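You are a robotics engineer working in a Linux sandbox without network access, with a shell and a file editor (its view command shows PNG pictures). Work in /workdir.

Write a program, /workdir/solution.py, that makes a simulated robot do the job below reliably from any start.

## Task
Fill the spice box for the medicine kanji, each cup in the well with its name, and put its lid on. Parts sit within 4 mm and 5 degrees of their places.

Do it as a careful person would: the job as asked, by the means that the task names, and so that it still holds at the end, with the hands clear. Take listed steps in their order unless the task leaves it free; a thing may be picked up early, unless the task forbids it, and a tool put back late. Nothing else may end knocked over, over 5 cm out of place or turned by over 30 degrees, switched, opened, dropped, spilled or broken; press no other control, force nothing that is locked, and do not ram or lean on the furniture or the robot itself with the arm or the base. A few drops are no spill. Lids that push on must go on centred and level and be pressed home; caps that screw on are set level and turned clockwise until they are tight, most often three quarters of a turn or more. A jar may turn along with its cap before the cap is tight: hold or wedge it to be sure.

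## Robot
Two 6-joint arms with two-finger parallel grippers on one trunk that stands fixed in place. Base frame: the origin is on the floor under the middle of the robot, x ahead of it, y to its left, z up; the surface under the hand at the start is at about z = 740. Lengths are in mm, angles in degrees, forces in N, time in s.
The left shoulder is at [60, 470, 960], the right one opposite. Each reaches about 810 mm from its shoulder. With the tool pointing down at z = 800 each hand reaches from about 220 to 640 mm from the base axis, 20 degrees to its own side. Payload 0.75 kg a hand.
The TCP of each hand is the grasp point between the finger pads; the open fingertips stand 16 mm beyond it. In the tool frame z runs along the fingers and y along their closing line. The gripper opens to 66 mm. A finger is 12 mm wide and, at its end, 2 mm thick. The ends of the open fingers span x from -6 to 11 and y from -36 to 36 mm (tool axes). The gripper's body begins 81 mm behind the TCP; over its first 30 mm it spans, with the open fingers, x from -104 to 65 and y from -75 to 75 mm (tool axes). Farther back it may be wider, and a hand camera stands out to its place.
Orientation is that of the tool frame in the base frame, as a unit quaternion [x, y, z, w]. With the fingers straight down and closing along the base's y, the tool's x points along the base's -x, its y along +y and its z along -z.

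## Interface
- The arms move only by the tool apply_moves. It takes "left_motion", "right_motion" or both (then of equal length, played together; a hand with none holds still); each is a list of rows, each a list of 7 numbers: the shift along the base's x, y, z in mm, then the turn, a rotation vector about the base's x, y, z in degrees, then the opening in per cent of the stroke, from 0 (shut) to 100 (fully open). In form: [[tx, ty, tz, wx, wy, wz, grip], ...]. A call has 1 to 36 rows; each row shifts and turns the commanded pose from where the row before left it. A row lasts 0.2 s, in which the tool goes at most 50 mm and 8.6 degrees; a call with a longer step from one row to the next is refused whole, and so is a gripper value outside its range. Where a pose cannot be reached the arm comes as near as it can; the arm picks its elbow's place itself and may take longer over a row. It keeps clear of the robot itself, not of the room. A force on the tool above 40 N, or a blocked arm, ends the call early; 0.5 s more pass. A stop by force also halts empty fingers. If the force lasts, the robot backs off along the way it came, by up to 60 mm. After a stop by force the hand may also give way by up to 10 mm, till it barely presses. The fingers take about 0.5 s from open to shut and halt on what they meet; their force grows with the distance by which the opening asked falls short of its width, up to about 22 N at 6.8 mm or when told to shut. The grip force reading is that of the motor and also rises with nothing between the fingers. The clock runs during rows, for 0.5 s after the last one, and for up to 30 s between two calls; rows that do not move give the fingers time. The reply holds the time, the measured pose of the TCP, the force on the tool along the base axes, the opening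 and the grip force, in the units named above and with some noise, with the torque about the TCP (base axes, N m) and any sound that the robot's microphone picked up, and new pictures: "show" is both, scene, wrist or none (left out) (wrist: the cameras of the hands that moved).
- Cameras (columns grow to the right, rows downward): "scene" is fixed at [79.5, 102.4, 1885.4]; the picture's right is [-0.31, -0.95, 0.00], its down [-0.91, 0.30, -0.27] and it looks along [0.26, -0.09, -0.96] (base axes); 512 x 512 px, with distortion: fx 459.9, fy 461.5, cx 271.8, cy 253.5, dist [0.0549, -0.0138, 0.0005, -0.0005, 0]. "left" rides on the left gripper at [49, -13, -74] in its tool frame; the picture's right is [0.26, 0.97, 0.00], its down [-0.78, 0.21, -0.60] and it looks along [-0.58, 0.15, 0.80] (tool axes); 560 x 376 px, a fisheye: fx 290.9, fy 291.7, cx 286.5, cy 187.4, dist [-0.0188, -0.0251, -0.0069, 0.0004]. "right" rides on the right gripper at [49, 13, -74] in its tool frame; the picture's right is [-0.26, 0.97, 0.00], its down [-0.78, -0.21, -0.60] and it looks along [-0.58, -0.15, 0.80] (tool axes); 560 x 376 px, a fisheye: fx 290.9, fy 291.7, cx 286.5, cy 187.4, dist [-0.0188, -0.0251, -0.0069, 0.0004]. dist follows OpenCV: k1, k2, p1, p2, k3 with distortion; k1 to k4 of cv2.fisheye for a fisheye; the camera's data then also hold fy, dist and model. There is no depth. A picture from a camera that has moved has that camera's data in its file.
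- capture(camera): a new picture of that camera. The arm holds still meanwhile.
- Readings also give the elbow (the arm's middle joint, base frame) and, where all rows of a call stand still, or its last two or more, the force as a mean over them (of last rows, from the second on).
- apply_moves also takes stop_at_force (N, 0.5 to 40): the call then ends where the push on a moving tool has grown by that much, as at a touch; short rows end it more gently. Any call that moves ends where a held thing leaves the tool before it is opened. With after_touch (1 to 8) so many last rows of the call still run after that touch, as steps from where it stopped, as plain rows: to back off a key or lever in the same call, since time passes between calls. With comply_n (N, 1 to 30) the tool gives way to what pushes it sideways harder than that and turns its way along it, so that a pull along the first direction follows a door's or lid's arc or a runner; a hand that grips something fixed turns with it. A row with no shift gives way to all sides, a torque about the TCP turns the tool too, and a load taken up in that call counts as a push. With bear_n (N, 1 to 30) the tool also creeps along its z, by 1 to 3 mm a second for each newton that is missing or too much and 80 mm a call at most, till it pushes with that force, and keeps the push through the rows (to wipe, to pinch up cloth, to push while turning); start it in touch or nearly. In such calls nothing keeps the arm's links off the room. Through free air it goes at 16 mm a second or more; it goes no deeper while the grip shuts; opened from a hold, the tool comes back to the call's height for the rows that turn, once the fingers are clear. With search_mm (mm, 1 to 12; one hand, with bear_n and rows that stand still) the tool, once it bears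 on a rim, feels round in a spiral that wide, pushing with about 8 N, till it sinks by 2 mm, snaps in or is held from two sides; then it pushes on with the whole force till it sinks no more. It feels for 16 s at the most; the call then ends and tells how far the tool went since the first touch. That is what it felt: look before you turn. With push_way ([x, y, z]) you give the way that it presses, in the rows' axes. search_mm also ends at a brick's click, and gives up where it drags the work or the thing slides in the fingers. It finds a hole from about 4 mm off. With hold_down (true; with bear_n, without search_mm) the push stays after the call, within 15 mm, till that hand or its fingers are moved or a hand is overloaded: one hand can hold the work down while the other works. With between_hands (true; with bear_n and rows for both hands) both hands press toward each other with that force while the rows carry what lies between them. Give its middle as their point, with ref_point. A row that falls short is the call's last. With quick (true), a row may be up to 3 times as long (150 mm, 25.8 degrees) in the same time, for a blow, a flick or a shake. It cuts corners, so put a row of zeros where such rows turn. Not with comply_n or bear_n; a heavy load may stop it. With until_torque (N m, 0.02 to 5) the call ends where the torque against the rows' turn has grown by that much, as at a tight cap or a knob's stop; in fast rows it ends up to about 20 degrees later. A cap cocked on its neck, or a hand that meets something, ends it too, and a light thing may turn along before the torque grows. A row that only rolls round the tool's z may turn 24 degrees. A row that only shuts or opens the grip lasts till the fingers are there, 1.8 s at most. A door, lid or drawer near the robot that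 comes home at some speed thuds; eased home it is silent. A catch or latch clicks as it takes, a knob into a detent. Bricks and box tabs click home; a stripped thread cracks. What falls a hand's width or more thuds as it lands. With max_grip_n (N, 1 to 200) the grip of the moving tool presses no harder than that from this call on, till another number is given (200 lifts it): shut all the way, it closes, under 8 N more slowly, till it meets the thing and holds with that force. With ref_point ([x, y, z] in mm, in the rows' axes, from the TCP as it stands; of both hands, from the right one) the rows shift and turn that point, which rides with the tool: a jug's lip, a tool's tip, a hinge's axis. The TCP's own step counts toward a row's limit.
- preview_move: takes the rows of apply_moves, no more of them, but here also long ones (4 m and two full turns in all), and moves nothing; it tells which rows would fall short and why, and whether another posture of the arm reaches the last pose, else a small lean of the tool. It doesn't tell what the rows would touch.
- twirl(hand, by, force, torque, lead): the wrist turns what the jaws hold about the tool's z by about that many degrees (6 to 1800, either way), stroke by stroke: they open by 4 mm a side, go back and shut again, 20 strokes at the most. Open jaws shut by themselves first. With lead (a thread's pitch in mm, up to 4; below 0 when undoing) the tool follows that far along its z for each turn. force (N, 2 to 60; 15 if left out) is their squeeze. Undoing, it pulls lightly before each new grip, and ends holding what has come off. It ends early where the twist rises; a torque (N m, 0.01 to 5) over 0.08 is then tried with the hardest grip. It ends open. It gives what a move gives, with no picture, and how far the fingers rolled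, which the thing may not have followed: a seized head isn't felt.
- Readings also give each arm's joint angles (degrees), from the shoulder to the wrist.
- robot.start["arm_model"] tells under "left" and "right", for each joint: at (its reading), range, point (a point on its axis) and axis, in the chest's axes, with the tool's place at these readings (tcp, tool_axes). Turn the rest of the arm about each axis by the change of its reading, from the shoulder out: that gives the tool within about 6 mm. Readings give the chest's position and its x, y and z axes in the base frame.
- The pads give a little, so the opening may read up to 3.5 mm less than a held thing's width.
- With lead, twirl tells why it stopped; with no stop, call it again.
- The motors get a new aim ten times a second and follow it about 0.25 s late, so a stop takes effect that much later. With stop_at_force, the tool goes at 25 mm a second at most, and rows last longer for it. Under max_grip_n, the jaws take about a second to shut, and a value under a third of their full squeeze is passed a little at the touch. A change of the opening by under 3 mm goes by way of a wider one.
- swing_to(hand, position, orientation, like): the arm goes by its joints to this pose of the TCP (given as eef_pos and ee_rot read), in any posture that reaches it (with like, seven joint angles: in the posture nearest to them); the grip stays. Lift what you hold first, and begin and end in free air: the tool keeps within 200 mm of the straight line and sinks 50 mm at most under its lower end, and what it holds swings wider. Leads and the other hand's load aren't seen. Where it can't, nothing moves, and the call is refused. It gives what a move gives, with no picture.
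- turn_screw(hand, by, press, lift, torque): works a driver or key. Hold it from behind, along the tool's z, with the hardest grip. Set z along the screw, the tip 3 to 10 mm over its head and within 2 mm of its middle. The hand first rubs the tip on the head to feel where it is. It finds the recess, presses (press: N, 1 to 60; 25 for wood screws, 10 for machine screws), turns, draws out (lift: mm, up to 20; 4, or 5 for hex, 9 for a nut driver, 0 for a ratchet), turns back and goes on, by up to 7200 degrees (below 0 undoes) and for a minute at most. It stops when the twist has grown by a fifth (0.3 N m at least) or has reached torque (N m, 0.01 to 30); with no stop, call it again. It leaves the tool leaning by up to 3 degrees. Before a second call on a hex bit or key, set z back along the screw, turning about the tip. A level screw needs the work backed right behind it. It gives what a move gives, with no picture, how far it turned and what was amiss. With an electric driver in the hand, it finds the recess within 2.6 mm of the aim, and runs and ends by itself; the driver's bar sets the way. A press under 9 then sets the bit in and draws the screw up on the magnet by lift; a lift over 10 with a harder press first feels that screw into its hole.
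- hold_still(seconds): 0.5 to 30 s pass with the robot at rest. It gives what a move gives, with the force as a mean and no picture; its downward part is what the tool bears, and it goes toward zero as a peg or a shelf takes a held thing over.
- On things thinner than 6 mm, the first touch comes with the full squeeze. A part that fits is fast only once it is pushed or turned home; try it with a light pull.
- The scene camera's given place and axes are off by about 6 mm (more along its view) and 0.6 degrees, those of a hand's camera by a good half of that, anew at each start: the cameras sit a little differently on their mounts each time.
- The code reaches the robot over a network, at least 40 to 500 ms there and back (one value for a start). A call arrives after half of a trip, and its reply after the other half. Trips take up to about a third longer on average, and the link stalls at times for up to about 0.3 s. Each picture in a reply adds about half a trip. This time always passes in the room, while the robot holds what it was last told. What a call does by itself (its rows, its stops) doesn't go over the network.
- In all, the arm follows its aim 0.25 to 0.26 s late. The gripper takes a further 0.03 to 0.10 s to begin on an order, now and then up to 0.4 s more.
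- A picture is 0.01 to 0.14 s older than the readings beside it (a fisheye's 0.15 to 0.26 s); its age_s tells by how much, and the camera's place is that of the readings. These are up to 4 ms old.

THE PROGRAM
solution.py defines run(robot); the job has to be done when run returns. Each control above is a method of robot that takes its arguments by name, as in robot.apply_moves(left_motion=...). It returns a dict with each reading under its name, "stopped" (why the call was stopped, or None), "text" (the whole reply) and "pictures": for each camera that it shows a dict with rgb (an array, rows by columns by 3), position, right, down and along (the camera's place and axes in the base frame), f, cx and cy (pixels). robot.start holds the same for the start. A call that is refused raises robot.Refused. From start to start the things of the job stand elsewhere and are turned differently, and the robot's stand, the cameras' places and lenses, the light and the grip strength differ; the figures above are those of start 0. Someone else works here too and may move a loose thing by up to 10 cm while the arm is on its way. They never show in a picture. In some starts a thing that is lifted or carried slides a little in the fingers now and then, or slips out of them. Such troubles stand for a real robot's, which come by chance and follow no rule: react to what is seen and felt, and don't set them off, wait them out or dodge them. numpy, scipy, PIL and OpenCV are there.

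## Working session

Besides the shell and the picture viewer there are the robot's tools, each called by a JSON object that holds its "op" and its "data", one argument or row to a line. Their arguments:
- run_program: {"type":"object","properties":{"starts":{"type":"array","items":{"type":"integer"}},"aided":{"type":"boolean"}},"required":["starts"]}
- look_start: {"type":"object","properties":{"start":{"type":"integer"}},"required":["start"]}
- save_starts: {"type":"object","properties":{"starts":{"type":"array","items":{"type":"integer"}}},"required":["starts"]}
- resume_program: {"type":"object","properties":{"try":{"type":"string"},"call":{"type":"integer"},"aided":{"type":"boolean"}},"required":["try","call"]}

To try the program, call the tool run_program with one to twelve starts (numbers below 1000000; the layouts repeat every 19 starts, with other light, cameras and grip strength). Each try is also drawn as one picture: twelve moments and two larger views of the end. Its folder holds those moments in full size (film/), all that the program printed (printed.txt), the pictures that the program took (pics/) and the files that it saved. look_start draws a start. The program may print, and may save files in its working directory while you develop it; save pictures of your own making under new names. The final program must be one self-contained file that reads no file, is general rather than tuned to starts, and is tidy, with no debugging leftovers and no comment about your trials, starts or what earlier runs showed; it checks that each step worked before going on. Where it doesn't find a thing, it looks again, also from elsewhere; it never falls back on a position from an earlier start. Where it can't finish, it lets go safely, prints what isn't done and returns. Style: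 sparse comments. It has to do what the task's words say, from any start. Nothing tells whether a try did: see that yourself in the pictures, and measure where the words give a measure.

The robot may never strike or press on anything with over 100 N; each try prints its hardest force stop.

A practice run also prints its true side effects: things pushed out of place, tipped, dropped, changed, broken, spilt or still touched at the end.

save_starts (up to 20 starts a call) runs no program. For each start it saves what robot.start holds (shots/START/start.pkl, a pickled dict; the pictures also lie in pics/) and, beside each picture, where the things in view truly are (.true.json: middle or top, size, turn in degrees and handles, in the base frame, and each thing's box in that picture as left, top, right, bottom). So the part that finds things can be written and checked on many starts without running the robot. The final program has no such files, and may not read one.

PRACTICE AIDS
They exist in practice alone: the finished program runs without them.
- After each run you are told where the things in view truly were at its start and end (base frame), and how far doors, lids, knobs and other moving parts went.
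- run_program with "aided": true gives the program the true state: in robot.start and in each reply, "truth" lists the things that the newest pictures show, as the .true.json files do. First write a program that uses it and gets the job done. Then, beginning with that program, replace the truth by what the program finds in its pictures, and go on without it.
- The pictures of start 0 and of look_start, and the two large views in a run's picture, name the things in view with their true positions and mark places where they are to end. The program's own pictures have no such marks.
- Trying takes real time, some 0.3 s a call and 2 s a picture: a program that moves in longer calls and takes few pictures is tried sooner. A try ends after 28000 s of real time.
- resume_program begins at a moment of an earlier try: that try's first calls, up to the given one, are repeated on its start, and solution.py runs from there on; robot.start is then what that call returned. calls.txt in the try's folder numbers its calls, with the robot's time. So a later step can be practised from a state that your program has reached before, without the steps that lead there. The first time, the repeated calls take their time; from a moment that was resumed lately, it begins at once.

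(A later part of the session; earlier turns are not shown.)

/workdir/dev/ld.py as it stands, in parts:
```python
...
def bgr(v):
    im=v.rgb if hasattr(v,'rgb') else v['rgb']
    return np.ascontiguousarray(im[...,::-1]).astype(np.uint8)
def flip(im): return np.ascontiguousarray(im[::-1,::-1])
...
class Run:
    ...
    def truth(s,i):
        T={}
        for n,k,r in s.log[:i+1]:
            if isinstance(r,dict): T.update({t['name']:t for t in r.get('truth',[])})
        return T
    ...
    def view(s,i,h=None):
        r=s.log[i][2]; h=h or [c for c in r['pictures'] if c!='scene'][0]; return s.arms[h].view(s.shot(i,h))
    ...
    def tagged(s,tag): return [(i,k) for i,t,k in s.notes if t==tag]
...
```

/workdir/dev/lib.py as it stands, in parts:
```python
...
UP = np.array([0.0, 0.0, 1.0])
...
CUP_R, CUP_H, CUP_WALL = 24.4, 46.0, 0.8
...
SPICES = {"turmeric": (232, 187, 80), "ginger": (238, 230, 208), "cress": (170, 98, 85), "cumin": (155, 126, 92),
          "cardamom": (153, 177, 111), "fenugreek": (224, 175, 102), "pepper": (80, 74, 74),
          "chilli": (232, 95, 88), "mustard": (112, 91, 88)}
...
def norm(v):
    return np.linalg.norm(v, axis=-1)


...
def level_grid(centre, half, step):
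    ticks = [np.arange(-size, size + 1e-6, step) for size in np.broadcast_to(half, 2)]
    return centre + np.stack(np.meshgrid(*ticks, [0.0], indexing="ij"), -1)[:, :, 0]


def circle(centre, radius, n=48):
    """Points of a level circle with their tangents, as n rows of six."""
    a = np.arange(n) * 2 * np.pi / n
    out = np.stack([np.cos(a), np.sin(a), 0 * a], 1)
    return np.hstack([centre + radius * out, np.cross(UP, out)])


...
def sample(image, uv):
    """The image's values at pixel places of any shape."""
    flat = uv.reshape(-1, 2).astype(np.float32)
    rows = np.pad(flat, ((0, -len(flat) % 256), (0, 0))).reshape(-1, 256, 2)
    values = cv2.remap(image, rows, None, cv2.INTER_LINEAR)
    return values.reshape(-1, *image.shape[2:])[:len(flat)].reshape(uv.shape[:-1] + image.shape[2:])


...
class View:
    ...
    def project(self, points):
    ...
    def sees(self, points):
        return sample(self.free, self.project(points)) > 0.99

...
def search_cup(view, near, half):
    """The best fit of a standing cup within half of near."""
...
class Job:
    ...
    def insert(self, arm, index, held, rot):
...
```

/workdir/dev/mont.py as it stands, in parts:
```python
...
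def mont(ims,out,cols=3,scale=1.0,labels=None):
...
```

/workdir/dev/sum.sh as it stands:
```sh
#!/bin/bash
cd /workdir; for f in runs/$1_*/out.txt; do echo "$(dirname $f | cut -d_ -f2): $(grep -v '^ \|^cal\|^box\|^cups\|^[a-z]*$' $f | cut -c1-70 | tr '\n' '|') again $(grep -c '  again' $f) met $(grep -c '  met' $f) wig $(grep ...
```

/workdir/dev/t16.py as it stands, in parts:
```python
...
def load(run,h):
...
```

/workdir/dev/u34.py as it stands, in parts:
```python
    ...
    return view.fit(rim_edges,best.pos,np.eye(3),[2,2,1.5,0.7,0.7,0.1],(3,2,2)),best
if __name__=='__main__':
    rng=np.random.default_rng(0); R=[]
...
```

```bash
cd /workdir; rm -rf runs/020_*; bash dev/sum.sh 022; tail -62 runs/022_start27/out.txt | cut -c1-170
```

```text
start23: the turmeric cup is not where it was|The box is filled and its lid is on.| again 1 met 0 wig 0 stray 0
start27: this is not the fenugreek cup|this is not the fenugreek cup|this is not the fenugreek cup|this is not the fenugreek cup|this is not the fenugreek cup|this is not the fenugreek cup|Stopped: the fenugreek cup is not in its well. Not in place: the fenug| again 0 met 0 wig 0 stray 0
start32: The box is filled and its lid is on.| again 0 met 0 wig 0 stray 0
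start33: The box is filled and its lid is on.| again 2 met 0 wig 2 stray 0
start34: the left arm stopped in row 8 (left hand): the held thing left the too|The box is filled and its lid is on.| again 0 met 0 wig 0 stray 0
start47: the cumin cup is not where it was|The box is filled and its lid is on.| again 1 met 0 wig 2 stray 0
  box q 0.84 [ 0.4  0.7 -2.2] [-0.2 -0.1  0.3] [0.2 0.3 0.5]
  entry [-0.6 -0.4 -1. ] [-0.2 -0.  -0.1]
  depth [-0.2  0.2 -8.9] [1.8, -0.2, 1.4]
  bottom 18.4 [  0.1   0.2 -15.4] [1.4, 0.6, 2.5]
  box q 0.67 [-0.7 -0.3  0.1] [-0.4 -0.1 -0.1] [0.2 0.2 0.5]
  seated q 0.96 [ 0.8 -0.2 -0.9] [-0.  -0.1 -0. ]
fenugreek
  relay [271. -78. 740.]
  plan left 12
  cup q 0.91 [-1.   0.  -0.7] 787.3 [-0.2 -0.2 -0. ]
  close 0.6 [ 0.6 23.6]
  cup q 0.89 [-0.1  0.4  0.1] 787.4 [-0.3 -0.3 -0. ]
  grasp [-0.6  0.8  0.5]
  width 47.7
  held q 0.81 [-1.6 -0.2 -6.5] [ 0.1 -0.2 -0.3] [ 0.2 -1.  -0. ] 47.7
  set down [ 2.7  0.7 -1.2]
fenugreek
  plan right 12
  cup q 0.91 [ 0.1 -1.2 -2.3] 783.7 [ 0.1 -0.3 -0. ]
  close 42.4 [16.  17.6]
this is not the fenugreek cup
fenugreek
cups {'pepper': ([410.0, 300.0], 0.73), 'chilli': ([390.0, 132.0], 0.95), 'mustard': ([306.0, 130.0], 0.79)} 3
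cups {'fenugreek': ([274.0, -80.0], 0.8), 'pepper': ([410.0, 300.0], 0.73), 'chilli': ([390.0, 132.0], 0.94), 'mustard': ([306.0, 130.0], 0.79)} 4
fenugreek
  plan right 12
  cup q 0.94 [-0.4  2.3 -4.3] 783.7 [ 0.1 -0.3  0. ]
  close 38.0 [14.  19.9]
this is not the fenugreek cup
fenugreek
cups {'pepper': ([409.0, 300.0], 0.75), 'chilli': ([390.0, 132.0], 0.94), 'mustard': ([305.0, 130.0], 0.8)} 3
cups {'fenugreek': ([274.0, -80.0], 0.8), 'pepper': ([409.0, 300.0], 0.74), 'chilli': ([390.0, 132.0], 0.94), 'mustard': ([305.0, 130.0], 0.8)} 4
fenugreek
  plan right 12
  cup q 0.92 [-0.4  2.3 -4.5] 783.5 [ 0.1 -0.3 -0. ]
  close 48.9 [13.4 20.9]
this is not the fenugreek cup
fenugreek
cups {'pepper': ([410.0, 300.0], 0.78), 'chilli': ([391.0, 132.0], 0.94), 'mustard': ([306.0, 130.0], 0.83)} 3
cups {'fenugreek': ([274.0, -80.0], 0.79), 'pepper': ([410.0, 299.0], 0.78), 'chilli': ([390.0, 132.0], 0.94), 'mustard': ([306.0, 130.0], 0.83)} 4
fenugreek
  plan right 12
  cup q 0.93 [-0.3  2.2 -4.5] 783.5 [ 0.1 -0.4 -0. ]
  close 29.2 [ 8.5 25.4]
this is not the fenugreek cup
fenugreek
cups {'pepper': ([409.0, 300.0], 0.74), 'chilli': ([390.0, 132.0], 0.94), 'mustard': ([306.0, 130.0], 0.83)} 3
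cups {'fenugreek': ([274.0, -80.0], 0.79), 'pepper': ([409.0, 300.0], 0.73), 'chilli': ([390.0, 132.0], 0.94), 'mustard': ([306.0, 130.0], 0.83)} 4
fenugreek
  plan right 12
  cup q 0.91 [-0.4  2.5 -4. ] 784.0 [ 0.1 -0.3 -0. ]
  close 30.1 [ 9.9 26.5]
this is not the fenugreek cup
fenugreek
cups {'pepper': ([410.0, 300.0], 0.73), 'chilli': ([390.0, 132.0], 0.95), 'mustard': ([305.0, 130.0], 0.8)} 3
cups {'fenugreek': ([274.0, -80.0], 0.8), 'pepper': ([409.0, 300.0], 0.73), 'chilli': ([390.0, 132.0], 0.94), 'mustard': ([305.0, 130.0], 0.8)} 4
fenugreek
  plan right 12
  cup q 0.91 [-0.5  2.2 -4.2] 783.8 [ 0.  -0.3  0. ]
  close 40.3 [15.1 18.7]
this is not the fenugreek cup
Stopped: the fenugreek cup is not in its well. Not in place: the fenugreek cup, the pepper cup, the lid.
```

```bash
cd /workdir; cat > dev/u37.py <<'E'
import sys; sys.path.insert(0,'/workdir/dev')
from ld import *
r=Run('runs/022_start27'); ims=[]
C=r.tagged('close'); 
for i,k in C:
    cup=[kk for j,kk in r.tagged('cup') if j==i][0]; print(i,cup['arm'],cup['name'],np.array(k['seen']))
    if cup['name']=='fenugreek': ims.append(flip(bgr(r.view(i))))
mont(ims[:4],'v/a.png',2)
E
python3 dev/u37.py
```

```text
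23 right turmeric [ 0.02 -0.5   5.53  0.12]
41 right ginger [-0.    0.    5.51 -0.74]
60 left cress [ 0.64 -0.16  4.3   1.11]
74 right cress [ 0.52 -0.14  4.93  0.88]
93 left cumin [ 0.25 -0.32  4.95  1.47]
107 right cumin [ 0.2  -0.27  5.32  1.21]
126 left cardamom [-0.08 -0.47  5.24  2.28]
140 right cardamom [-0.09 -0.4   5.46  2.07]
159 left fenugreek [ 0.36 -0.64  4.94  1.52]
173 right fenugreek [ 0.02 -0.32  5.53  0.76]
192 right fenugreek [ 0.04 -0.34  5.51  0.82]
211 right fenugreek [ 0.01 -0.32  5.54  0.51]
230 right fenugreek [ 0.09 -0.34  5.45  1.02]
249 right fenugreek [ 0.07 -0.35  5.47  1.04]
268 right fenugreek [ 0.03 -0.33  5.52  0.79]
```

View /workdir/v/a.png

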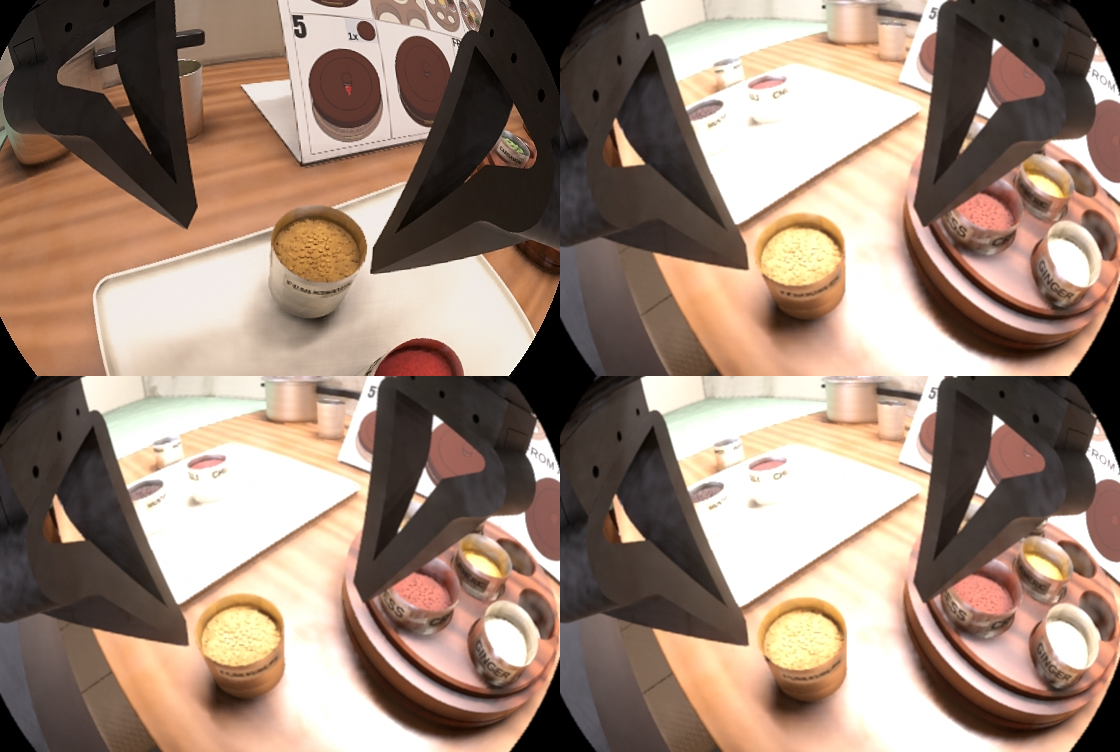

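```bash
cd /workdir; cat > dev/u38.py <<'E'
import sys,glob,os; sys.path.insert(0,'/workdir/dev')
from ld import *
out=pickle.load(open('dev/close.pkl','rb')) if os.path.exists('dev/close.pkl') else []
done={e['d'] for e in out}
for d in sorted(glob.glob('runs/0*_*')):
    if d in done or d<'runs/012' or not os.path.exists(d+'/log.pkl'): continue
    r=Run(d)
    if len(r.cal)<2: continue
    last=None
    for i,k in r.tagged('cup'):
        first=not(last and last[1]==k['name'] and i-last[0]==2); last=(i,k['name'])
        pos=k['fit'][0]
        if k['fit'][2]<0.7 or not first: continue
        v=r.view(i,k['arm']); T=[t for t in r.truth(i).values() if t['name'].endswith(' cup') and t['name'][:-4] in SPICES]
        name=min(T,key=lambda t:norm((np.array(t['centre'])-pos)[:2]))['name'][:-4] if T else k['name']
        patch=level_grid(-8*UP,16,0.5)
        out.append(dict(d=d,i=i,arm=k['arm'],name=name,px=sample(v.rgb,v.project(patch+pos))))
        # other cups near by, for chilli and mustard
        for t in T:
            if t['name'][:-4] in('chilli','mustard') and not t.get('tilt'):
                me=[u for u in T if u['name']==name+' cup'][0]; p=np.array(t['centre'])-me['centre']+pos
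                if norm(p-v.pos)<185 and v.sees(circle(p,CUP_R)[:,:3]).all() and (v.pos-p)[2]/norm(p-v.pos)>0.6:
                    f=search_cup(v,p,6)
                    if f.quality>0.7: out.append(dict(d=d,i=i,arm=k['arm'],name=t['name'][:-4],px=sample(v.rgb,v.project(patch+f.pos))))
    del r
pickle.dump(out,open('dev/close.pkl','wb')); print(len(out))
E
python3 dev/u38.py; cat > dev/u39.py <<'E'
import sys; sys.path.insert(0,'/workdir/dev')
from ld import *
D=pickle.load(open('dev/close.pkl','rb')); inside=norm(level_grid(-8*UP,16,0.5)[...,:2])<12
def feats(px):
    c=np.log(np.median(px[inside],0)+1); l=np.log(px+10)
    g=np.median(abs(cv2.GaussianBlur(l,(0,0),1)-cv2.GaussianBlur(l,(0,0),4))[inside],0)
    return np.r_[c,np.log(100*g+0.4)]
F=np.array([feats(e['px']) for e in D]); N=np.array([list(SPICES).index(e['name']) for e in D])
if __name__=='__main__':
    cols=[(0,200,255),(200,200,200),(80,80,200),(60,110,160),(60,200,60),(0,130,255),(255,80,80),(0,0,255),(255,0,255)]
    ims=[]
    for y,lo,hi,t in ((F[:,0]-F[:,1],-0.3,1.2,'r-g'),(F[:,2]-F[:,1],-1.1,0.2,'b-g'),(F[:,4],-1,3,'grain g'),(F[:,5],-1,3,'grain b')):
        im=np.zeros((400,560,3),np.uint8)
        for x,v,n in zip(F[:,1],y,N): cv2.circle(im,(int((x-3.6)/2*550),int(395-(v-lo)/(hi-lo)*390)),2,cols[n],-1)
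        cv2.putText(im,f'{t} {lo}..{hi} vs log g 3.6..5.6',(5,14),0,0.45,(255,255,255)); cv2.rectangle(im,(0,0),(559,399),(90,90,90)); ims.append(im)
    mont(ims,'v/a.png',2)
    for n,name in enumerate(SPICES):
        S=F[N==n]; S=np.c_[S[:,0]-S[:,1],S[:,2]-S[:,1],S[:,1],S[:,4:]]; print(name,len(S),np.median(S,0),S.std(0))
E
python3 dev/u39.py
```

```text
475
turmeric 56 [ 0.27 -0.89  5.19  0.51  0.69] [0.08 0.14 0.16 0.15 0.14]
ginger 76 [ 0.03 -0.11  5.48 -0.15  0.22] [0.04 0.06 0.12 0.41 0.33]
cress 75 [ 0.58 -0.14  4.47  1.08  1.1 ] [0.04 0.04 0.2  0.13 0.14]
cumin 65 [ 0.21 -0.32  4.9   1.33  1.41] [0.04 0.05 0.18 0.11 0.12]
cardamom 48 [-0.13 -0.49  5.12  2.27  2.45] [0.03 0.05 0.2  0.1  0.12]
fenugreek 52 [ 0.32 -0.62  4.94  1.31  1.59] [0.1  0.11 0.28 0.23 0.19]
pepper 48 [ 0.09 -0.01  4.15  2.31  2.32] [0.04 0.04 0.21 0.12 0.13]
chilli 36 [ 1.   -0.06  4.42  0.45  0.43] [0.07 0.05 0.16 0.09 0.09]
mustard 19 [ 0.23 -0.03  4.42  1.58  1.57] [0.06 0.04 0.17 0.12 0.12]
```

View /workdir/v/a.png

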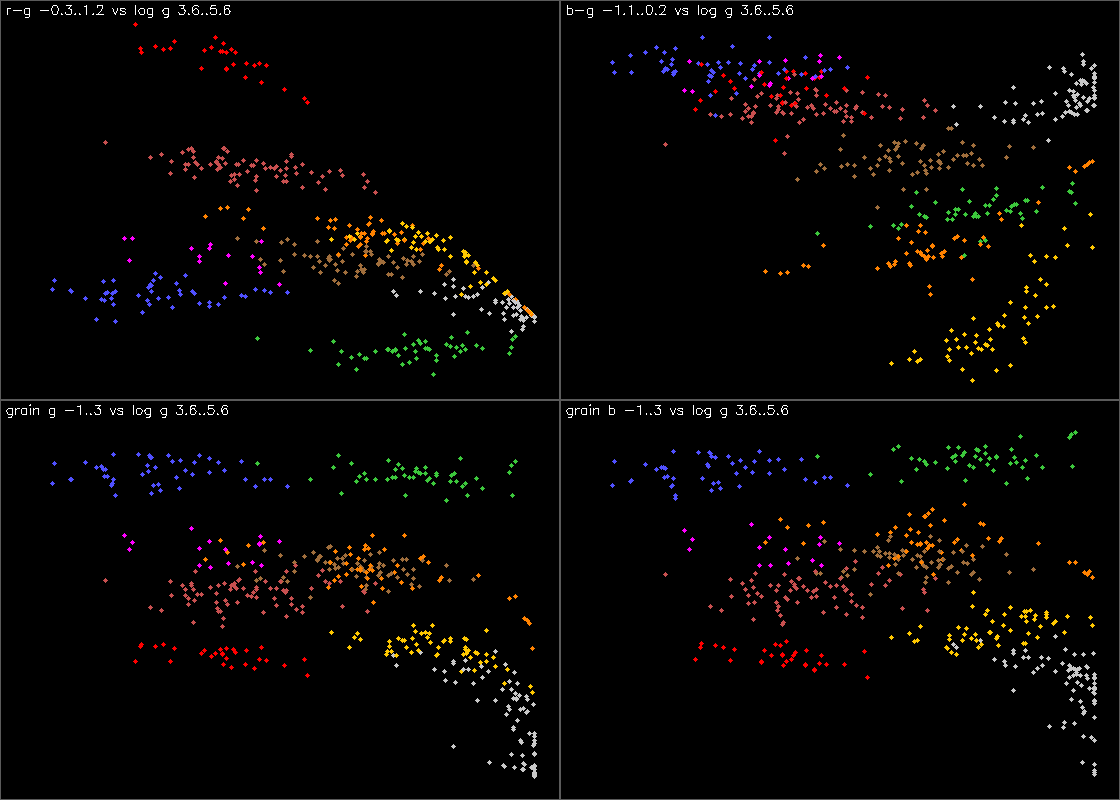

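```bash
cd /workdir; cat > dev/u40.py <<'E'
from u39 import *
X=np.c_[F[:,0]-F[:,1],F[:,2]-F[:,1],F[:,1],np.maximum(F[:,5],0.3)]
def expect(T,green):
    e=np.maximum(green+T[...,0]-5.5,0)
    return np.stack([T[...,0]-e,T[...,1]*(1-1.6*e),T[...,2]+0*e,T[...,3]+0*e],-1)
T=np.zeros((9,4))
for n in range(9):
    S=X[N==n]; T[n]=least_squares(lambda t:(S-expect(t,S[:,2])).ravel(),np.median(S,0),loss='soft_l1',f_scale=0.1).x
    print(list(SPICES)[n],T[n],(S-expect(T[n],S[:,2])).std(0))
T=T.round(2); print(T.tolist())
C=np.array([(((x-expect(T,x[2]))/[0.06,0.07,0.3,0.2])**2).sum(1) for x in X])
own=C[np.arange(len(N)),N]; C2=C.copy(); C2[np.arange(len(N)),N]=1e9; m=C2.min(1)-own
print(np.percentile(own,[50,90,99,100]))
for i in m.argsort()[:14]: print(D[i]['d'][5:],D[i]['name'],list(SPICES)[C2[i].argmin()],round(own[i],1),round(m[i],1),X[i])
E
cd dev; python3 u40.py 2>&1 | tail -3; cd ..; PYTHONPATH=dev python3 dev/u40.py
```

```text
    D=pickle.load(open('dev/close.pkl','rb')); inside=norm(level_grid(-8*UP,16,0.5)[...,:2])<12
                  ~~~~^^^^^^^^^^^^^^^^^^^^^^
FileNotFoundError: [Errno 2] No such file or directory: 'dev/close.pkl'Traceback (most recent call last):
  File "/workdir/dev/u40.py", line 1, in <module>
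    from u39 import *
  File "/workdir/dev/u39.py", line 2, in <module>
    from ld import *
  File "/workdir/dev/ld.py", line 2, in <module>
    from lib import *; from mont import mont; import pickle,types,time
    ^^^^^^^^^^^^^^^^^
  File "/workdir/dev/lib.py", line 4, in <module>
    import cv2
ModuleNotFoundError: No module named 'cv2'
```

```bash
cd /workdir; python3 dev/u40.py
```

```text
turmeric [ 0.3  -0.94  5.19  0.7 ] [0.03 0.08 0.16 0.14]
ginger [ 0.09 -0.12  5.46  0.33] [0.04 0.06 0.12 0.08]
cress [ 0.58 -0.14  4.49  1.09] [0.04 0.04 0.2  0.14]
cumin [ 0.21 -0.32  4.89  1.41] [0.04 0.05 0.18 0.12]
cardamom [-0.13 -0.49  5.12  2.45] [0.03 0.05 0.2  0.12]
fenugreek [ 0.33 -0.63  4.95  1.6 ] [0.05 0.05 0.28 0.19]
pepper [ 0.09 -0.01  4.16  2.32] [0.04 0.04 0.21 0.13]
chilli [ 1.02 -0.07  4.43  0.42] [0.04 0.05 0.16 0.08]
mustard [ 0.22 -0.02  4.42  1.56] [0.06 0.04 0.17 0.12]
[[0.3, -0.94, 5.19, 0.7], [0.09, -0.12, 5.46, 0.33], [0.58, -0.14, 4.49, 1.09], [0.21, -0.32, 4.89, 1.41], [-0.13, -0.49, 5.12, 2.45], [0.33, -0.63, 4.95, 1.6], [0.09, -0.01, 4.16, 2.32], [1.02, -0.07, 4.43, 0.42], [0.22, -0.02, 4.42, 1.56]]
[ 1.33  3.82  7.68 22.27]
022_start47 cumin fenugreek 7.2 -1.3 [ 0.29 -0.47  4.76  1.54]
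014_start15 turmeric fenugreek 22.3 -1.0 [ 0.09 -0.54  5.28  0.83]
022_start27 fenugreek cumin 8.5 0.9 [ 0.01 -0.32  5.54  1.24]
022_start27 fenugreek cumin 7.5 1.3 [ 0.03 -0.33  5.52  1.26]
022_start27 fenugreek cumin 7.1 1.5 [ 0.02 -0.32  5.53  1.3 ]
017_start19 fenugreek cumin 6.9 1.5 [ 0.18 -0.5   5.2   1.6 ]
022_start27 fenugreek cumin 7.0 1.6 [ 0.04 -0.34  5.51  1.28]
022_start27 fenugreek cumin 4.5 1.7 [ 0.09 -0.34  5.45  1.38]
022_start27 fenugreek cumin 4.8 2.8 [ 0.07 -0.35  5.47  1.39]
017_start22 fenugreek cumin 4.7 5.5 [ 0.2  -0.52  5.2   1.63]
022_start34 fenugreek cumin 1.9 6.8 [ 0.19 -0.46  5.34  1.58]
022_start27 cress chilli 3.7 8.2 [ 0.52 -0.14  4.93  0.9 ]
018_start31 fenugreek cumin 2.9 8.2 [ 0.28 -0.54  4.86  1.5 ]
017_start18 pepper mustard 1.9 8.3 [ 0.15 -0.01  4.18  2.14]
```

```bash
cd /workdir; wc -l src/*.py; cat dev/mk.sh; cat src/a_head.py src/b_view.py
```

```text
  149 src/a_head.py
  299 src/b_view.py
  232 src/c_arm.py
  150 src/d_world.py
  377 src/e_job.py
  127 src/f_rescue.py
  123 src/g_lid.py
   15 src/h_run.py
 1472 total
#!/bin/bash
# usage: mk.sh extra.py...
cd /workdir; cat src/[a-y]_*.py "$@" > dev/lib.py; cat dev/lib.py dev/rec.py > solution.py; python3 -m py_compile solution.py
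"""Fill the spice box: each cup into the well with its name, then the lid."""
from collections import namedtuple

import cv2
import numpy as np
from scipy import ndimage
from scipy.optimize import least_squares, linear_sum_assignment
from scipy.spatial.transform import Rotation

UP = np.array([0.0, 0.0, 1.0])
TABLE = 740.0

# Shapes in mm. The box's frame has its origin in the middle of its top face.
BOX_TOP, BOX_R, STEP_R, STEP_H = TABLE + 40, 108.0, 99.0, 10.0
WELL_R, WELL_DEPTH, WELL_PITCH, CHAMFER, LABEL_R = 26.1, 27.0, 68.0, 1.5, 23.8
CUP_R, CUP_H, CUP_WALL = 24.4, 46.0, 0.8
LID_H, GROOVE_R, KNOB, KNOB_AXES = 38.5, 79.2, 60.0 * UP, np.array([14.3, 14.3, 10.3])
CUP_TOP, SEATED = TABLE + CUP_H + 2, CUP_H - WELL_DEPTH
OPEN, CLEAR, FRONT, LID_CARRY = 66.0, TABLE + 126, 540.0, 54.0
PINCH, PINCH_DEPTH, KNOB_PINCH = np.array([2.5, 0.0, 9.0]), 16.0, np.array([2.5, 0.0, 2.0])
FINGER = np.array([[-22.0, 5.2, -45], [-2.0, 0.2, 15.5], [7.8, 0.6, 16.6], [16.3, 18.3, -25]])

# Points of the open hand, with how much it matters if they touch something.
HAND = np.array([[x, side * y, z, weight] for side in (1, -1) for x, y, z, weight in (
    [(-3, 36, 15, 2), (9, 36, 15, 2), (3, 41, 0, 0.3), (-10, 40, -15, 0.2), (16, 51, -25, 0.2), (25, 60, -50, 1), (70, 25, -62, 1)]
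    + [(x, y, -81, 1) for x in (-104, -60, 0, 65) for y in (20, 65)])], float)

# The leaflet's order: the middle well, then the others clockwise.
ORDER = ["turmeric", "ginger", "cress", "cumin", "cardamom", "fenugreek", "pepper"]
WELLS = np.array([[0.0, 0.0, 0.0]] + [[WELL_PITCH * np.cos(a), -WELL_PITCH * np.sin(a), 0.0]
                                      for a in np.arange(6) * np.pi / 3])
DOT = np.array([-7.4, 4.0, -WELL_DEPTH])
SPICES = {"turmeric": (232, 187, 80), "ginger": (238, 230, 208), "cress": (170, 98, 85), "cumin": (155, 126, 92),
          "cardamom": (153, 177, 111), "fenugreek": (224, 175, 102), "pepper": (80, 74, 74),
          "chilli": (232, 95, 88), "mustard": (112, 91, 88)}
# Close up: log of red and of blue over green, log of green, log of the grain.
CLOSE_UP = np.array([[0.21, -0.81, 5.28, 0.45], [0.02, -0.08, 5.45, -0.1], [0.57, -0.13, 4.46, 1.05],
                     [0.19, -0.3, 4.88, 1.3], [-0.13, -0.48, 5.12, 2.27], [0.31, -0.62, 4.9, 1.44],
                     [0.08, 0.0, 4.15, 2.35], [0.96, -0.07, 4.47, 0.45], [0.2, -0.01, 4.5, 1.6]])
CASTS = np.array([[red, 0, blue] for red in np.arange(-7, 8) * 0.02 for blue in np.arange(-5, 6) * 0.035])

SLANTS = [(tilt, 360 * k / n) for tilt, n in ((0, 1), (20, 6), (42, 12), (66, 18), (90, 24)) for k in range(n if tilt < 90 else n // 2)]

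Fit = namedtuple("Fit", "pos rot quality cov")
Shot = namedtuple("Shot", "picture joints width")


class Trouble(Exception):
    """A step failed."""


class GiveUp(Exception):
    """The job cannot be finished."""


def attempt(step, *args):
    try:
        step(*args)
    except Trouble as trouble:
        print(trouble)
        note('trouble', text=str(trouble))  #D
        return False
    return True


# ---------------------------------------------------------------- geometry

def norm(v):
    return np.linalg.norm(v, axis=-1)


def unit(v):
    return v / (norm(v)[..., None] + 1e-12)


def turn(degrees):
    return Rotation.from_rotvec(degrees, degrees=True).as_matrix()


def turned(rot):
    return Rotation.from_matrix(rot).as_rotvec(degrees=True)


def heading(v):
    return np.degrees(np.arctan2(v[1], v[0]))


def at_height(point, z):
    return np.array([point[0], point[1], z], float)


def level(rot):
    return turn(UP * heading(rot[:, 0]))


def tilt_of(axis):
    return np.degrees(np.arctan2(norm(axis[:2]), axis[2]))


def tipped(tilt, towards):
    return turn(UP * towards) @ turn([0, tilt, 0])


def axis_rot(axis):
    return tipped(tilt_of(axis), heading(axis))


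def hand_rot(yaw, lean):
    """The fingers point down and lean towards yaw; they close along a level line."""
    return turn(UP * yaw) @ turn([0, -lean, 0]) @ np.diag([-1.0, 1.0, -1.0])


def level_grid(centre, half, step):
    ticks = [np.arange(-size, size + 1e-6, step) for size in np.broadcast_to(half, 2)]
    return centre + np.stack(np.meshgrid(*ticks, [0.0], indexing="ij"), -1)[:, :, 0]


def circle(centre, radius, n=48):
    """Points of a level circle with their tangents, as n rows of six."""
    a = np.arange(n) * 2 * np.pi / n
    out = np.stack([np.cos(a), np.sin(a), 0 * a], 1)
    return np.hstack([centre + radius * out, np.cross(UP, out)])


def segment(a, b, n):
    u = (np.arange(n)[:, None] + 0.5) / n
    return np.hstack([a + u * (b - a), np.tile(unit(b - a), (n, 1))])


def cylinder(top, radius, height, rot=np.eye(3)):
    rings = [circle(-UP * depth, radius, 24)[:, :3] for depth in (0, height / 2, height)]
    return np.vstack(rings) @ rot.T + top



def resting_height(axis):
    """How far a cup's middle lies over its lowest point."""
    return CUP_R * norm(axis[..., :2]) + CUP_H / 2 * abs(axis[..., 2])


def hand_for(place, rot, held):
    """Where the hand is when the cup that it holds has its foot at place."""
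    return place - rot @ (held[0] - held[1] @ UP * CUP_H)


def upright(rot, held):
    """The hand's turn near rot that keeps what it holds level."""
    tilt = np.degrees(np.cross(rot @ held[1] @ UP, UP))
    return turn(tilt) @ rot if norm(tilt) > 2.5 else rot

# ---------------------------------------------------------------- pictures

def sample(image, uv):
    """The image's values at pixel places of any shape."""
    flat = uv.reshape(-1, 2).astype(np.float32)
    rows = np.pad(flat, ((0, -len(flat) % 256), (0, 0))).reshape(-1, 256, 2)
    values = cv2.remap(image, rows, None, cv2.INTER_LINEAR)
    return values.reshape(-1, *image.shape[2:])[:len(flat)].reshape(uv.shape[:-1] + image.shape[2:])


def best_of(fits):
    return max(fits, key=lambda fit: fit.quality)


class View:
    """A picture with its camera, and a mask of the pixels that may be used."""

    def __init__(self, picture):
        self.rgb = picture["rgb"].astype(np.float32)
        self.pos = np.array(picture["position"], float)
        self.rot = turn(turned(np.array([picture["right"], picture["down"], picture["along"]]).T))
        self.focal = np.array([picture["f"], picture["fy"]])
        self.centre = np.array([picture["cx"], picture["cy"]])
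        self.dist = np.array(picture["dist"])
        self.fisheye = picture["model"] == "fisheye"
        root = np.sqrt(self.rgb / 255 + 0.02)
        red, green, blue = root.transpose(2, 0, 1)
        self.tones = cv2.GaussianBlur(np.dstack([root.mean(2), 2.5 * (red - green), 2 * (green - blue)]), (0, 0), 0.7)
        self.free = np.zeros(self.rgb.shape[:2], np.float32)
        self.free[2:-2, 2:-2] = 1
        if self.fisheye:
            rows, cols = np.indices(self.free.shape)
            self.free[np.hypot(cols - self.centre[0], rows - self.centre[1]) > 0.95 * self.focal[0]] = 0

    def project(self, points):
        p, k = (points - self.pos) @ self.rot, self.dist
        if self.fisheye:
            r = norm(p[..., :2]) + 1e-9
            angle = np.minimum(np.arctan2(r, p[..., 2]), 1.35)
            bent = angle * np.polyval([k[3], k[2], k[1], k[0], 1], angle ** 2)
            return p[..., :2] * (bent / r)[..., None] * self.focal + self.centre
        x, y = np.moveaxis(np.clip(p[..., :2] / np.maximum(p[..., 2:], 1), -1.2, 1.2), -1, 0)
        r2 = x * x + y * y
        gain = np.polyval([k[4], k[1], k[0], 1], r2)
        return np.stack([x * gain + 2 * k[2] * x * y + k[3] * (r2 + 2 * x * x),
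                         y * gain + 2 * k[3] * x * y + k[2] * (r2 + 2 * y * y)], -1) * self.focal + self.centre

    def hide(self, points, margin=3):
        hull = cv2.convexHull(np.round(self.project(points)).astype(np.int32))
        cv2.fillConvexPoly(self.free, hull, 0)
        cv2.polylines(self.free, [hull], True, 0, 2 * margin)

    def sees(self, points):
        return sample(self.free, self.project(points)) > 0.99

    def outline(self, points, tangents):
        """Where a contour lies in the picture, and its normals there."""
        uv = self.project(points)
        along = unit(self.project(points + 0.1 * tangents) - uv)
        return uv, np.stack([along[..., 1], -along[..., 0]], -1)

    def edges(self, uv, normals, reach):
        """The best edge within reach along each normal, with a weight."""
        steps = np.arange(-reach - 1, reach + 1.01, 0.5)
        line = uv[:, None] + steps[:, None] * normals[:, None]
        tones, free = sample(self.tones, line), sample(self.free, line) > 0.99
        slope = norm(tones[:, 2:] - tones[:, :-2]) * (free[:, 2:] & free[:, :-2])
        before, here, after, steps = slope[:, :-2], slope[:, 1:-1], slope[:, 2:], steps[2:-2]
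        peak = (here > before) & (here >= after) & (before > 0) & (after > 0)
        merit = peak * np.sqrt(here) * np.exp(-0.8 * (steps / reach) ** 2)
        best = np.arange(len(uv)), merit.argmax(1)
        a, b, c = before[best], here[best], after[best]
        shift = steps[best[1]] + np.clip(0.25 * (a - c) / np.minimum(a - 2 * b + c, -1e-9), -0.5, 0.5)
        return uv + shift[:, None] * normals, peak[best] * np.clip(b / 0.04, 0, 1)

    def fit(self, contour, pos, rot, spread, reaches=(6, 4, 3, 2, 2), least=25):
        """Fit a body's pose to the picture's edges.

        contour(eye) gives its visible edges as seen from eye, in its own frame; spread is how far
        the pose may be off (mm and degrees). The quality is the share of the edges in view that fit.
        """
        prior, total = np.diag(1.0 / np.square(spread)), np.zeros(6)
        for reach in reaches:
            model = contour((self.pos - pos) @ rot)
            uv, normals = self.outline(model[:, :3] @ rot.T + pos, model[:, 3:] @ rot.T)
            found, weight = self.edges(uv, normals, reach)
            for _ in range(4):
                arms = model[:, :3] @ rot.T
                uv = self.project(arms + pos)
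                miss = ((found - uv) * normals).sum(1)
                shift = ((self.project(arms + pos + 0.01 * np.eye(3)[:, None]) - uv) * normals).sum(2).T / 0.01
                jac = np.hstack([shift, np.radians(np.cross(arms, shift))])
                trust = weight / (1 + (miss / max(0.6, reach / 4)) ** 2) * 0.5
                cov = np.linalg.inv(jac.T * trust @ jac + prior)
                step = cov @ (jac.T @ (trust * miss) - prior @ total)
                pos, rot, total = pos + step[:3], turn(step[3:]) @ rot, total + step
        visible = (sample(self.free, uv) > 0.99).sum()
        return Fit(pos, rot, (weight * (abs(miss) < 1.0)).sum() / max(visible, least), cov)

    def rings(self, grid, radius):
        """How well a ring of this radius matches the edges round each cell of a grid."""
        uv, radius = self.project(grid), radius / norm(grid[0, 1] - grid[0, 0])
        tones = cv2.GaussianBlur(sample(self.tones, uv), (0, 0), 0.8)
        free = cv2.erode(sample(self.free, uv), np.ones((3, 3))) > 0.99
        gx, gy = np.gradient(tones, axis=(0, 1))
        xx, xy, yy = (gx * gx).sum(2), (gx * gy).sum(2), (gy * gy).sum(2)
        gain = free / (xx + yy + 0.015 ** 2)
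        ticks = np.arange(-int(radius) - 3, int(radius) + 4)
        x, y = np.meshgrid(ticks, ticks, indexing="ij")
        ring, angle = np.exp(-0.5 * (np.hypot(x, y) - radius) ** 2), 2 * np.arctan2(y, x)
        return sum(cv2.filter2D(part * gain, -1, ring * wave / ring.sum(), borderType=cv2.BORDER_CONSTANT)
                   for part, wave in ((xx - yy, np.cos(angle)), (2 * xy, np.sin(angle))))

    def edge_maps(self):
        """For each of twelve normals, how plainly an edge across it runs near each pixel."""
        gy, gx = np.gradient(self.tones, axis=(0, 1))
        xx, xy, yy = (gx * gx).sum(2), (gx * gy).sum(2), (gy * gy).sum(2)
        strength, maps = (xx + yy) / (xx + yy + 0.015 ** 2) * cv2.erode(self.free, np.ones((3, 3))), []
        for a in np.arange(12) * np.pi / 12:
            share = (xx * np.cos(a) ** 2 + xy * np.sin(2 * a) + yy * np.sin(a) ** 2) / (xx + yy + 1e-9)
            maps.append(cv2.GaussianBlur(cv2.dilate(share ** 6 * strength, np.ones((4, 4))), (0, 0), 1.2))
        return ((maps - 0.7 * np.mean(maps, 0)) * self.free).astype(np.float32)


def finger_edges(width):
    parts = []
    for side in (1, -1):
        corners = (FINGER + [0, width / 2, 0]) * [1, side, 1]
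        parts += [segment(corners[i], corners[i + 1], n) * np.repeat([1, side], 3)
                  for i, n in enumerate((30, 6, 24))]
    return np.vstack(parts)


def finger_hulls(width):
    blade = np.vstack([FINGER[1:3], [[-30, 7.2, -70], [20.4, 27, -45], [20, 5, -45], [0, 32, -70]]])
    root = np.array([[x, y, z] for x, z in ((19, -38), (27, -47), (30, -60), (20, -75), (-15, -70))
                     for y in (5, 29)])
    for side in (1, -1):
        for corners in (blade, root):
            corners = (corners + [0, width / 2, 0]) * [1, side, 1]
            yield np.vstack([corners, ((corners[:, None] + corners) / 2).reshape(-1, 3)])


def rim_edges(eye, n=72):
    """A cup's rim; on the near side its inner edge shows. A cup's frame lies in the middle of its mouth."""
    rim = circle(np.zeros(3), CUP_R, n)
    near = rim[:, :3] @ eye > CUP_R ** 2
    rim[near, :3] *= 1 - CUP_WALL / CUP_R * (eye[2] > 0)
    return rim[near | (eye[2] > 0)]


def wall_edges(eye, radius, top, bottom, n):
    """The two sides and the visible foot of an upright cylinder."""
    foot = circle(bottom * UP, radius, n)
    parts = [foot[(foot[:, :2] @ eye[:2] > radius ** 2) | (eye[2] < bottom)]]
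    if norm(eye[:2]) > 1.2 * radius:
        for way in (1, -1):
            side = turn(UP * (heading(eye) + way * np.degrees(np.arccos(radius / norm(eye[:2])))))[:, 0] * radius
            parts.append(segment(side + (bottom + 2) * UP, side + (top - 2) * UP, 12))
    return np.vstack(parts)


def cup_edges(eye):
    return np.vstack([rim_edges(eye), wall_edges(eye, CUP_R, 0, 0.8 - CUP_H, 72)])


def barrel_edges(eye):
    """The outline of a cup in any pose, about its middle."""
    flip = np.array([1, 1, 1 if eye[2] > 0 else -1] * 2)
    end = circle(CUP_H / 2 * UP, CUP_R, 60)
    if abs(eye[2]) < CUP_H / 2:
        end = end[end[:, :2] @ eye[:2] > CUP_R ** 2]
    return np.vstack([end, wall_edges(eye * flip[:3], CUP_R, CUP_H / 2, -CUP_H / 2, 60)]) * flip


def lid_edges(eye):
    """The lid's frame lies in the middle of its lower rim."""
    sight = (eye - KNOB) / KNOB_AXES
    across = unit(np.cross(sight, [1.0, 0.01, 0]))
    knob = circle(UP / norm(sight), np.sqrt(1 - norm(sight) ** -2), 32).reshape(-1, 3)
    knob = (knob @ [across, np.cross(unit(sight), across), unit(sight)] * KNOB_AXES).reshape(-1, 6) + np.r_[KNOB, 0, 0, 0]
    top = circle(LID_H * UP, BOX_R - 1.2, 96)
    return np.vstack([knob, circle((LID_H + 2) * UP, GROOVE_R, 96), top[top[:, :2] @ eye[:2] < BOX_R ** 2],
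                      wall_edges(eye, BOX_R, LID_H, 0, 96)])


def box_edges(eye, cups=None):
    """The mouths and labels of the empty wells, and the rims of the cups (well: top) in the others."""
    cups, parts = cups or {}, [np.zeros((0, 6))]
    for well in np.delete(WELLS, list(cups), 0):
        mouth = circle(well - UP * CHAMFER, WELL_R)
        out = unit(mouth[:, :3] - (well - UP * CHAMFER))
        masked = ((eye - mouth[:, :3]) * (out - UP)).sum(1) > 0
        mouth[masked, :3] += CHAMFER * (out[masked] + UP)
        label = circle(well - UP * WELL_DEPTH, LABEL_R, 24)
        crossing = label[:, :3] + (eye - label[:, :3]) * WELL_DEPTH / (eye[2] + WELL_DEPTH)
        parts += [mouth, label[norm(crossing - well) < WELL_R - 3]]
    edges = np.vstack(parts)
    for top in cups.values():
        rays = eye - edges[:, :3]
        for height in (SEATED / 2, SEATED):
            passing = edges[:, :3] + rays * (height - edges[:, 2:3]) / rays[:, 2:]
            clear = norm((passing - top)[:, :2]) > CUP_R + 2
            edges, rays = edges[clear], rays[clear]
    return np.vstack([edges] + [rim_edges(eye - top, 36) + np.r_[top, 0, 0, 0] for top in cups.values()])


def search_box(view, near, half, yaws=range(0, 60, 3), filled=(), pitches=(0,)):
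    """The best match of the seven wells, or of the cups in them, within half of near."""
    step, best = 1.5, (-1.0, None, None)
    for pitch in pitches:
        nod = turn(pitch * unit(np.cross(near - view.pos, UP)))
        grid = (level_grid(at_height(near, BOX_TOP), half + BOX_R, step) - view.pos) @ nod.T + view.pos
        mouths = cv2.dilate(view.rings(grid, WELL_R), np.ones((3, 3)))
        rims = cv2.dilate(view.rings(grid + SEATED * UP, CUP_R), np.ones((3, 3))) if filled else None
        for yaw in yaws:
            cells = WELLS @ turn(UP * yaw).T / step
            score = sum(cv2.warpAffine(rims if i in filled else mouths, np.float32([[1, 0, -col], [0, 1, -row]]),
                                       mouths.shape) for i, (row, col, _) in enumerate(cells)) / len(WELLS)
            cell = np.unravel_index(score.argmax(), score.shape)
            if score[cell] > best[0]:
                best = score[cell], grid[cell], nod @ turn(UP * yaw)
    return best


def label_match(view, pos, rot):
    """How well the wells' dots show the spices' colours if the box lies so."""
    eye, match = (view.pos - pos) @ rot, 0.0
    for well, name in zip(WELLS, ORDER):
        colours = []
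        for radii in ((2, 5), (10,)):
            points = np.vstack([circle(well + DOT, radius, 16)[:, :3] for radius in radii])
            crossing = points + (eye - points) * WELL_DEPTH / (eye[2] + WELL_DEPTH)
            points = points[norm(crossing - well) < WELL_R - 2] @ rot.T + pos
            points = points[view.sees(points)] if len(points) else points
            if len(points) > 7:
                colours.append(np.log(np.median(sample(view.rgb, view.project(points)), 0) + 10))
        if len(colours) == 2:
            seen, wanted = colours[0] - colours[1], np.log(np.array(SPICES[name]) / 245)
            seen, wanted = seen - 0.7 * seen.mean(), wanted - 0.7 * wanted.mean()
            match += (seen @ unit(wanted) - 2 * norm(np.cross(seen, unit(wanted)))) / (norm(seen) + 0.1)
    return match


def search_cup(view, near, half):
    """The best fit of a standing cup within half of near."""
    fits = []
    for rise in (-5, 0, 4):
        grid = level_grid(near + rise * UP, half + CUP_R + 5, 1.0)
        score = view.rings(grid, CUP_R) * (norm((grid - near)[..., :2]) < half)
        for _ in range(2):
            top = grid[np.unravel_index(score.argmax(), score.shape)]
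            score[norm(grid - top) < 4] = 0
            fits.append(view.fit(cup_edges, top, np.eye(3), [4, 4, 3, 0.7, 0.7, 0.1], (5, 4, 3, 2, 2), 80))
    whole = best_of(fits)
    rim = view.fit(rim_edges, whole.pos, np.eye(3), [2, 2, 1.5, 0.7, 0.7, 0.1], (3, 2, 2))
    return rim._replace(quality=(rim.quality + whole.quality) / 2)


def search_lid(view, guesses):
    """The best fit of the lid near one of some guesses (place, turn, how far off, how many degrees off)."""
    peaks = []
    for near, rot, half, slack in guesses:
        plane = level_grid(np.zeros(3), half + BOX_R + 10, 2.0)
        score = sum(view.rings((plane + height * UP) @ rot.T + near, radius)
                    for height, radius in ((LID_H, BOX_R - 1), (LID_H + 2, GROOVE_R), (KNOB[2], KNOB_AXES[0])))
        score = cv2.blur(score, (3, 3)) * (norm(plane) < half)
        for _ in range(3):
            middle = plane[np.unravel_index(score.argmax(), score.shape)]
            peaks.append((score.max(), rot @ middle + near, rot, [6, 6, 3 + slack, slack, slack, 0.1]))
            score[norm(plane - middle) < 10] = 0
    peaks.sort(key=lambda peak: -peak[0])
    return best_of(view.fit(lid_edges, *peak[1:], (10, 8, 6, 4, 3, 2, 2), 150) for peak in peaks[:8])


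def spice_costs(view, top):
    """How badly a cup's colour fits each spice under each colour cast; None where it is hidden."""
    disc = np.vstack([circle(top - 7 * UP, radius, 16)[:, :3] for radius in (3, 6, 9, 12)])
    pixels = sample(view.rgb, view.project(disc))[view.sees(disc)]
    if len(pixels) < 30:
        return None
    gains = np.arange(-0.6, 0.7, 0.04)
    wanted = np.log(list(SPICES.values())) + CASTS[:, None] + gains[:, None, None, None]
    red, green, blue = np.moveaxis(np.minimum(wanted, np.log(254)) - np.log(np.median(pixels, 0) + 1), -1, 0)
    costs = ((red - green) / 0.035) ** 2 + ((blue - green) / 0.07) ** 2 + (green / 0.04) ** 2
    return np.minimum((costs + (gains[:, None, None] / 0.2) ** 2).min(0), 40)


def close_costs(view, top, rot=np.eye(3)):
    """How badly the colour and grain of a cup's filling, seen from near by, fit each spice."""
    patch = level_grid(-8 * UP, 16, 0.5)
    pixels, inside = sample(view.rgb, view.project(patch @ rot.T + top)), norm(patch[..., :2]) < 12
    red, green, blue = np.log(np.median(pixels[inside], 0) + 1)
    light = np.log(pixels[..., 1] + 10)
    grain = np.median(abs(cv2.GaussianBlur(light, (0, 0), 1) - cv2.GaussianBlur(light, (0, 0), 4))[inside])
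    seen = [red - green, blue - green, green, np.log(100 * grain + 0.4)]
    note('close', seen=seen)  #D
    return (((seen - CLOSE_UP) / [0.07, 0.08, 0.25, 0.3]) ** 2).sum(1)
```

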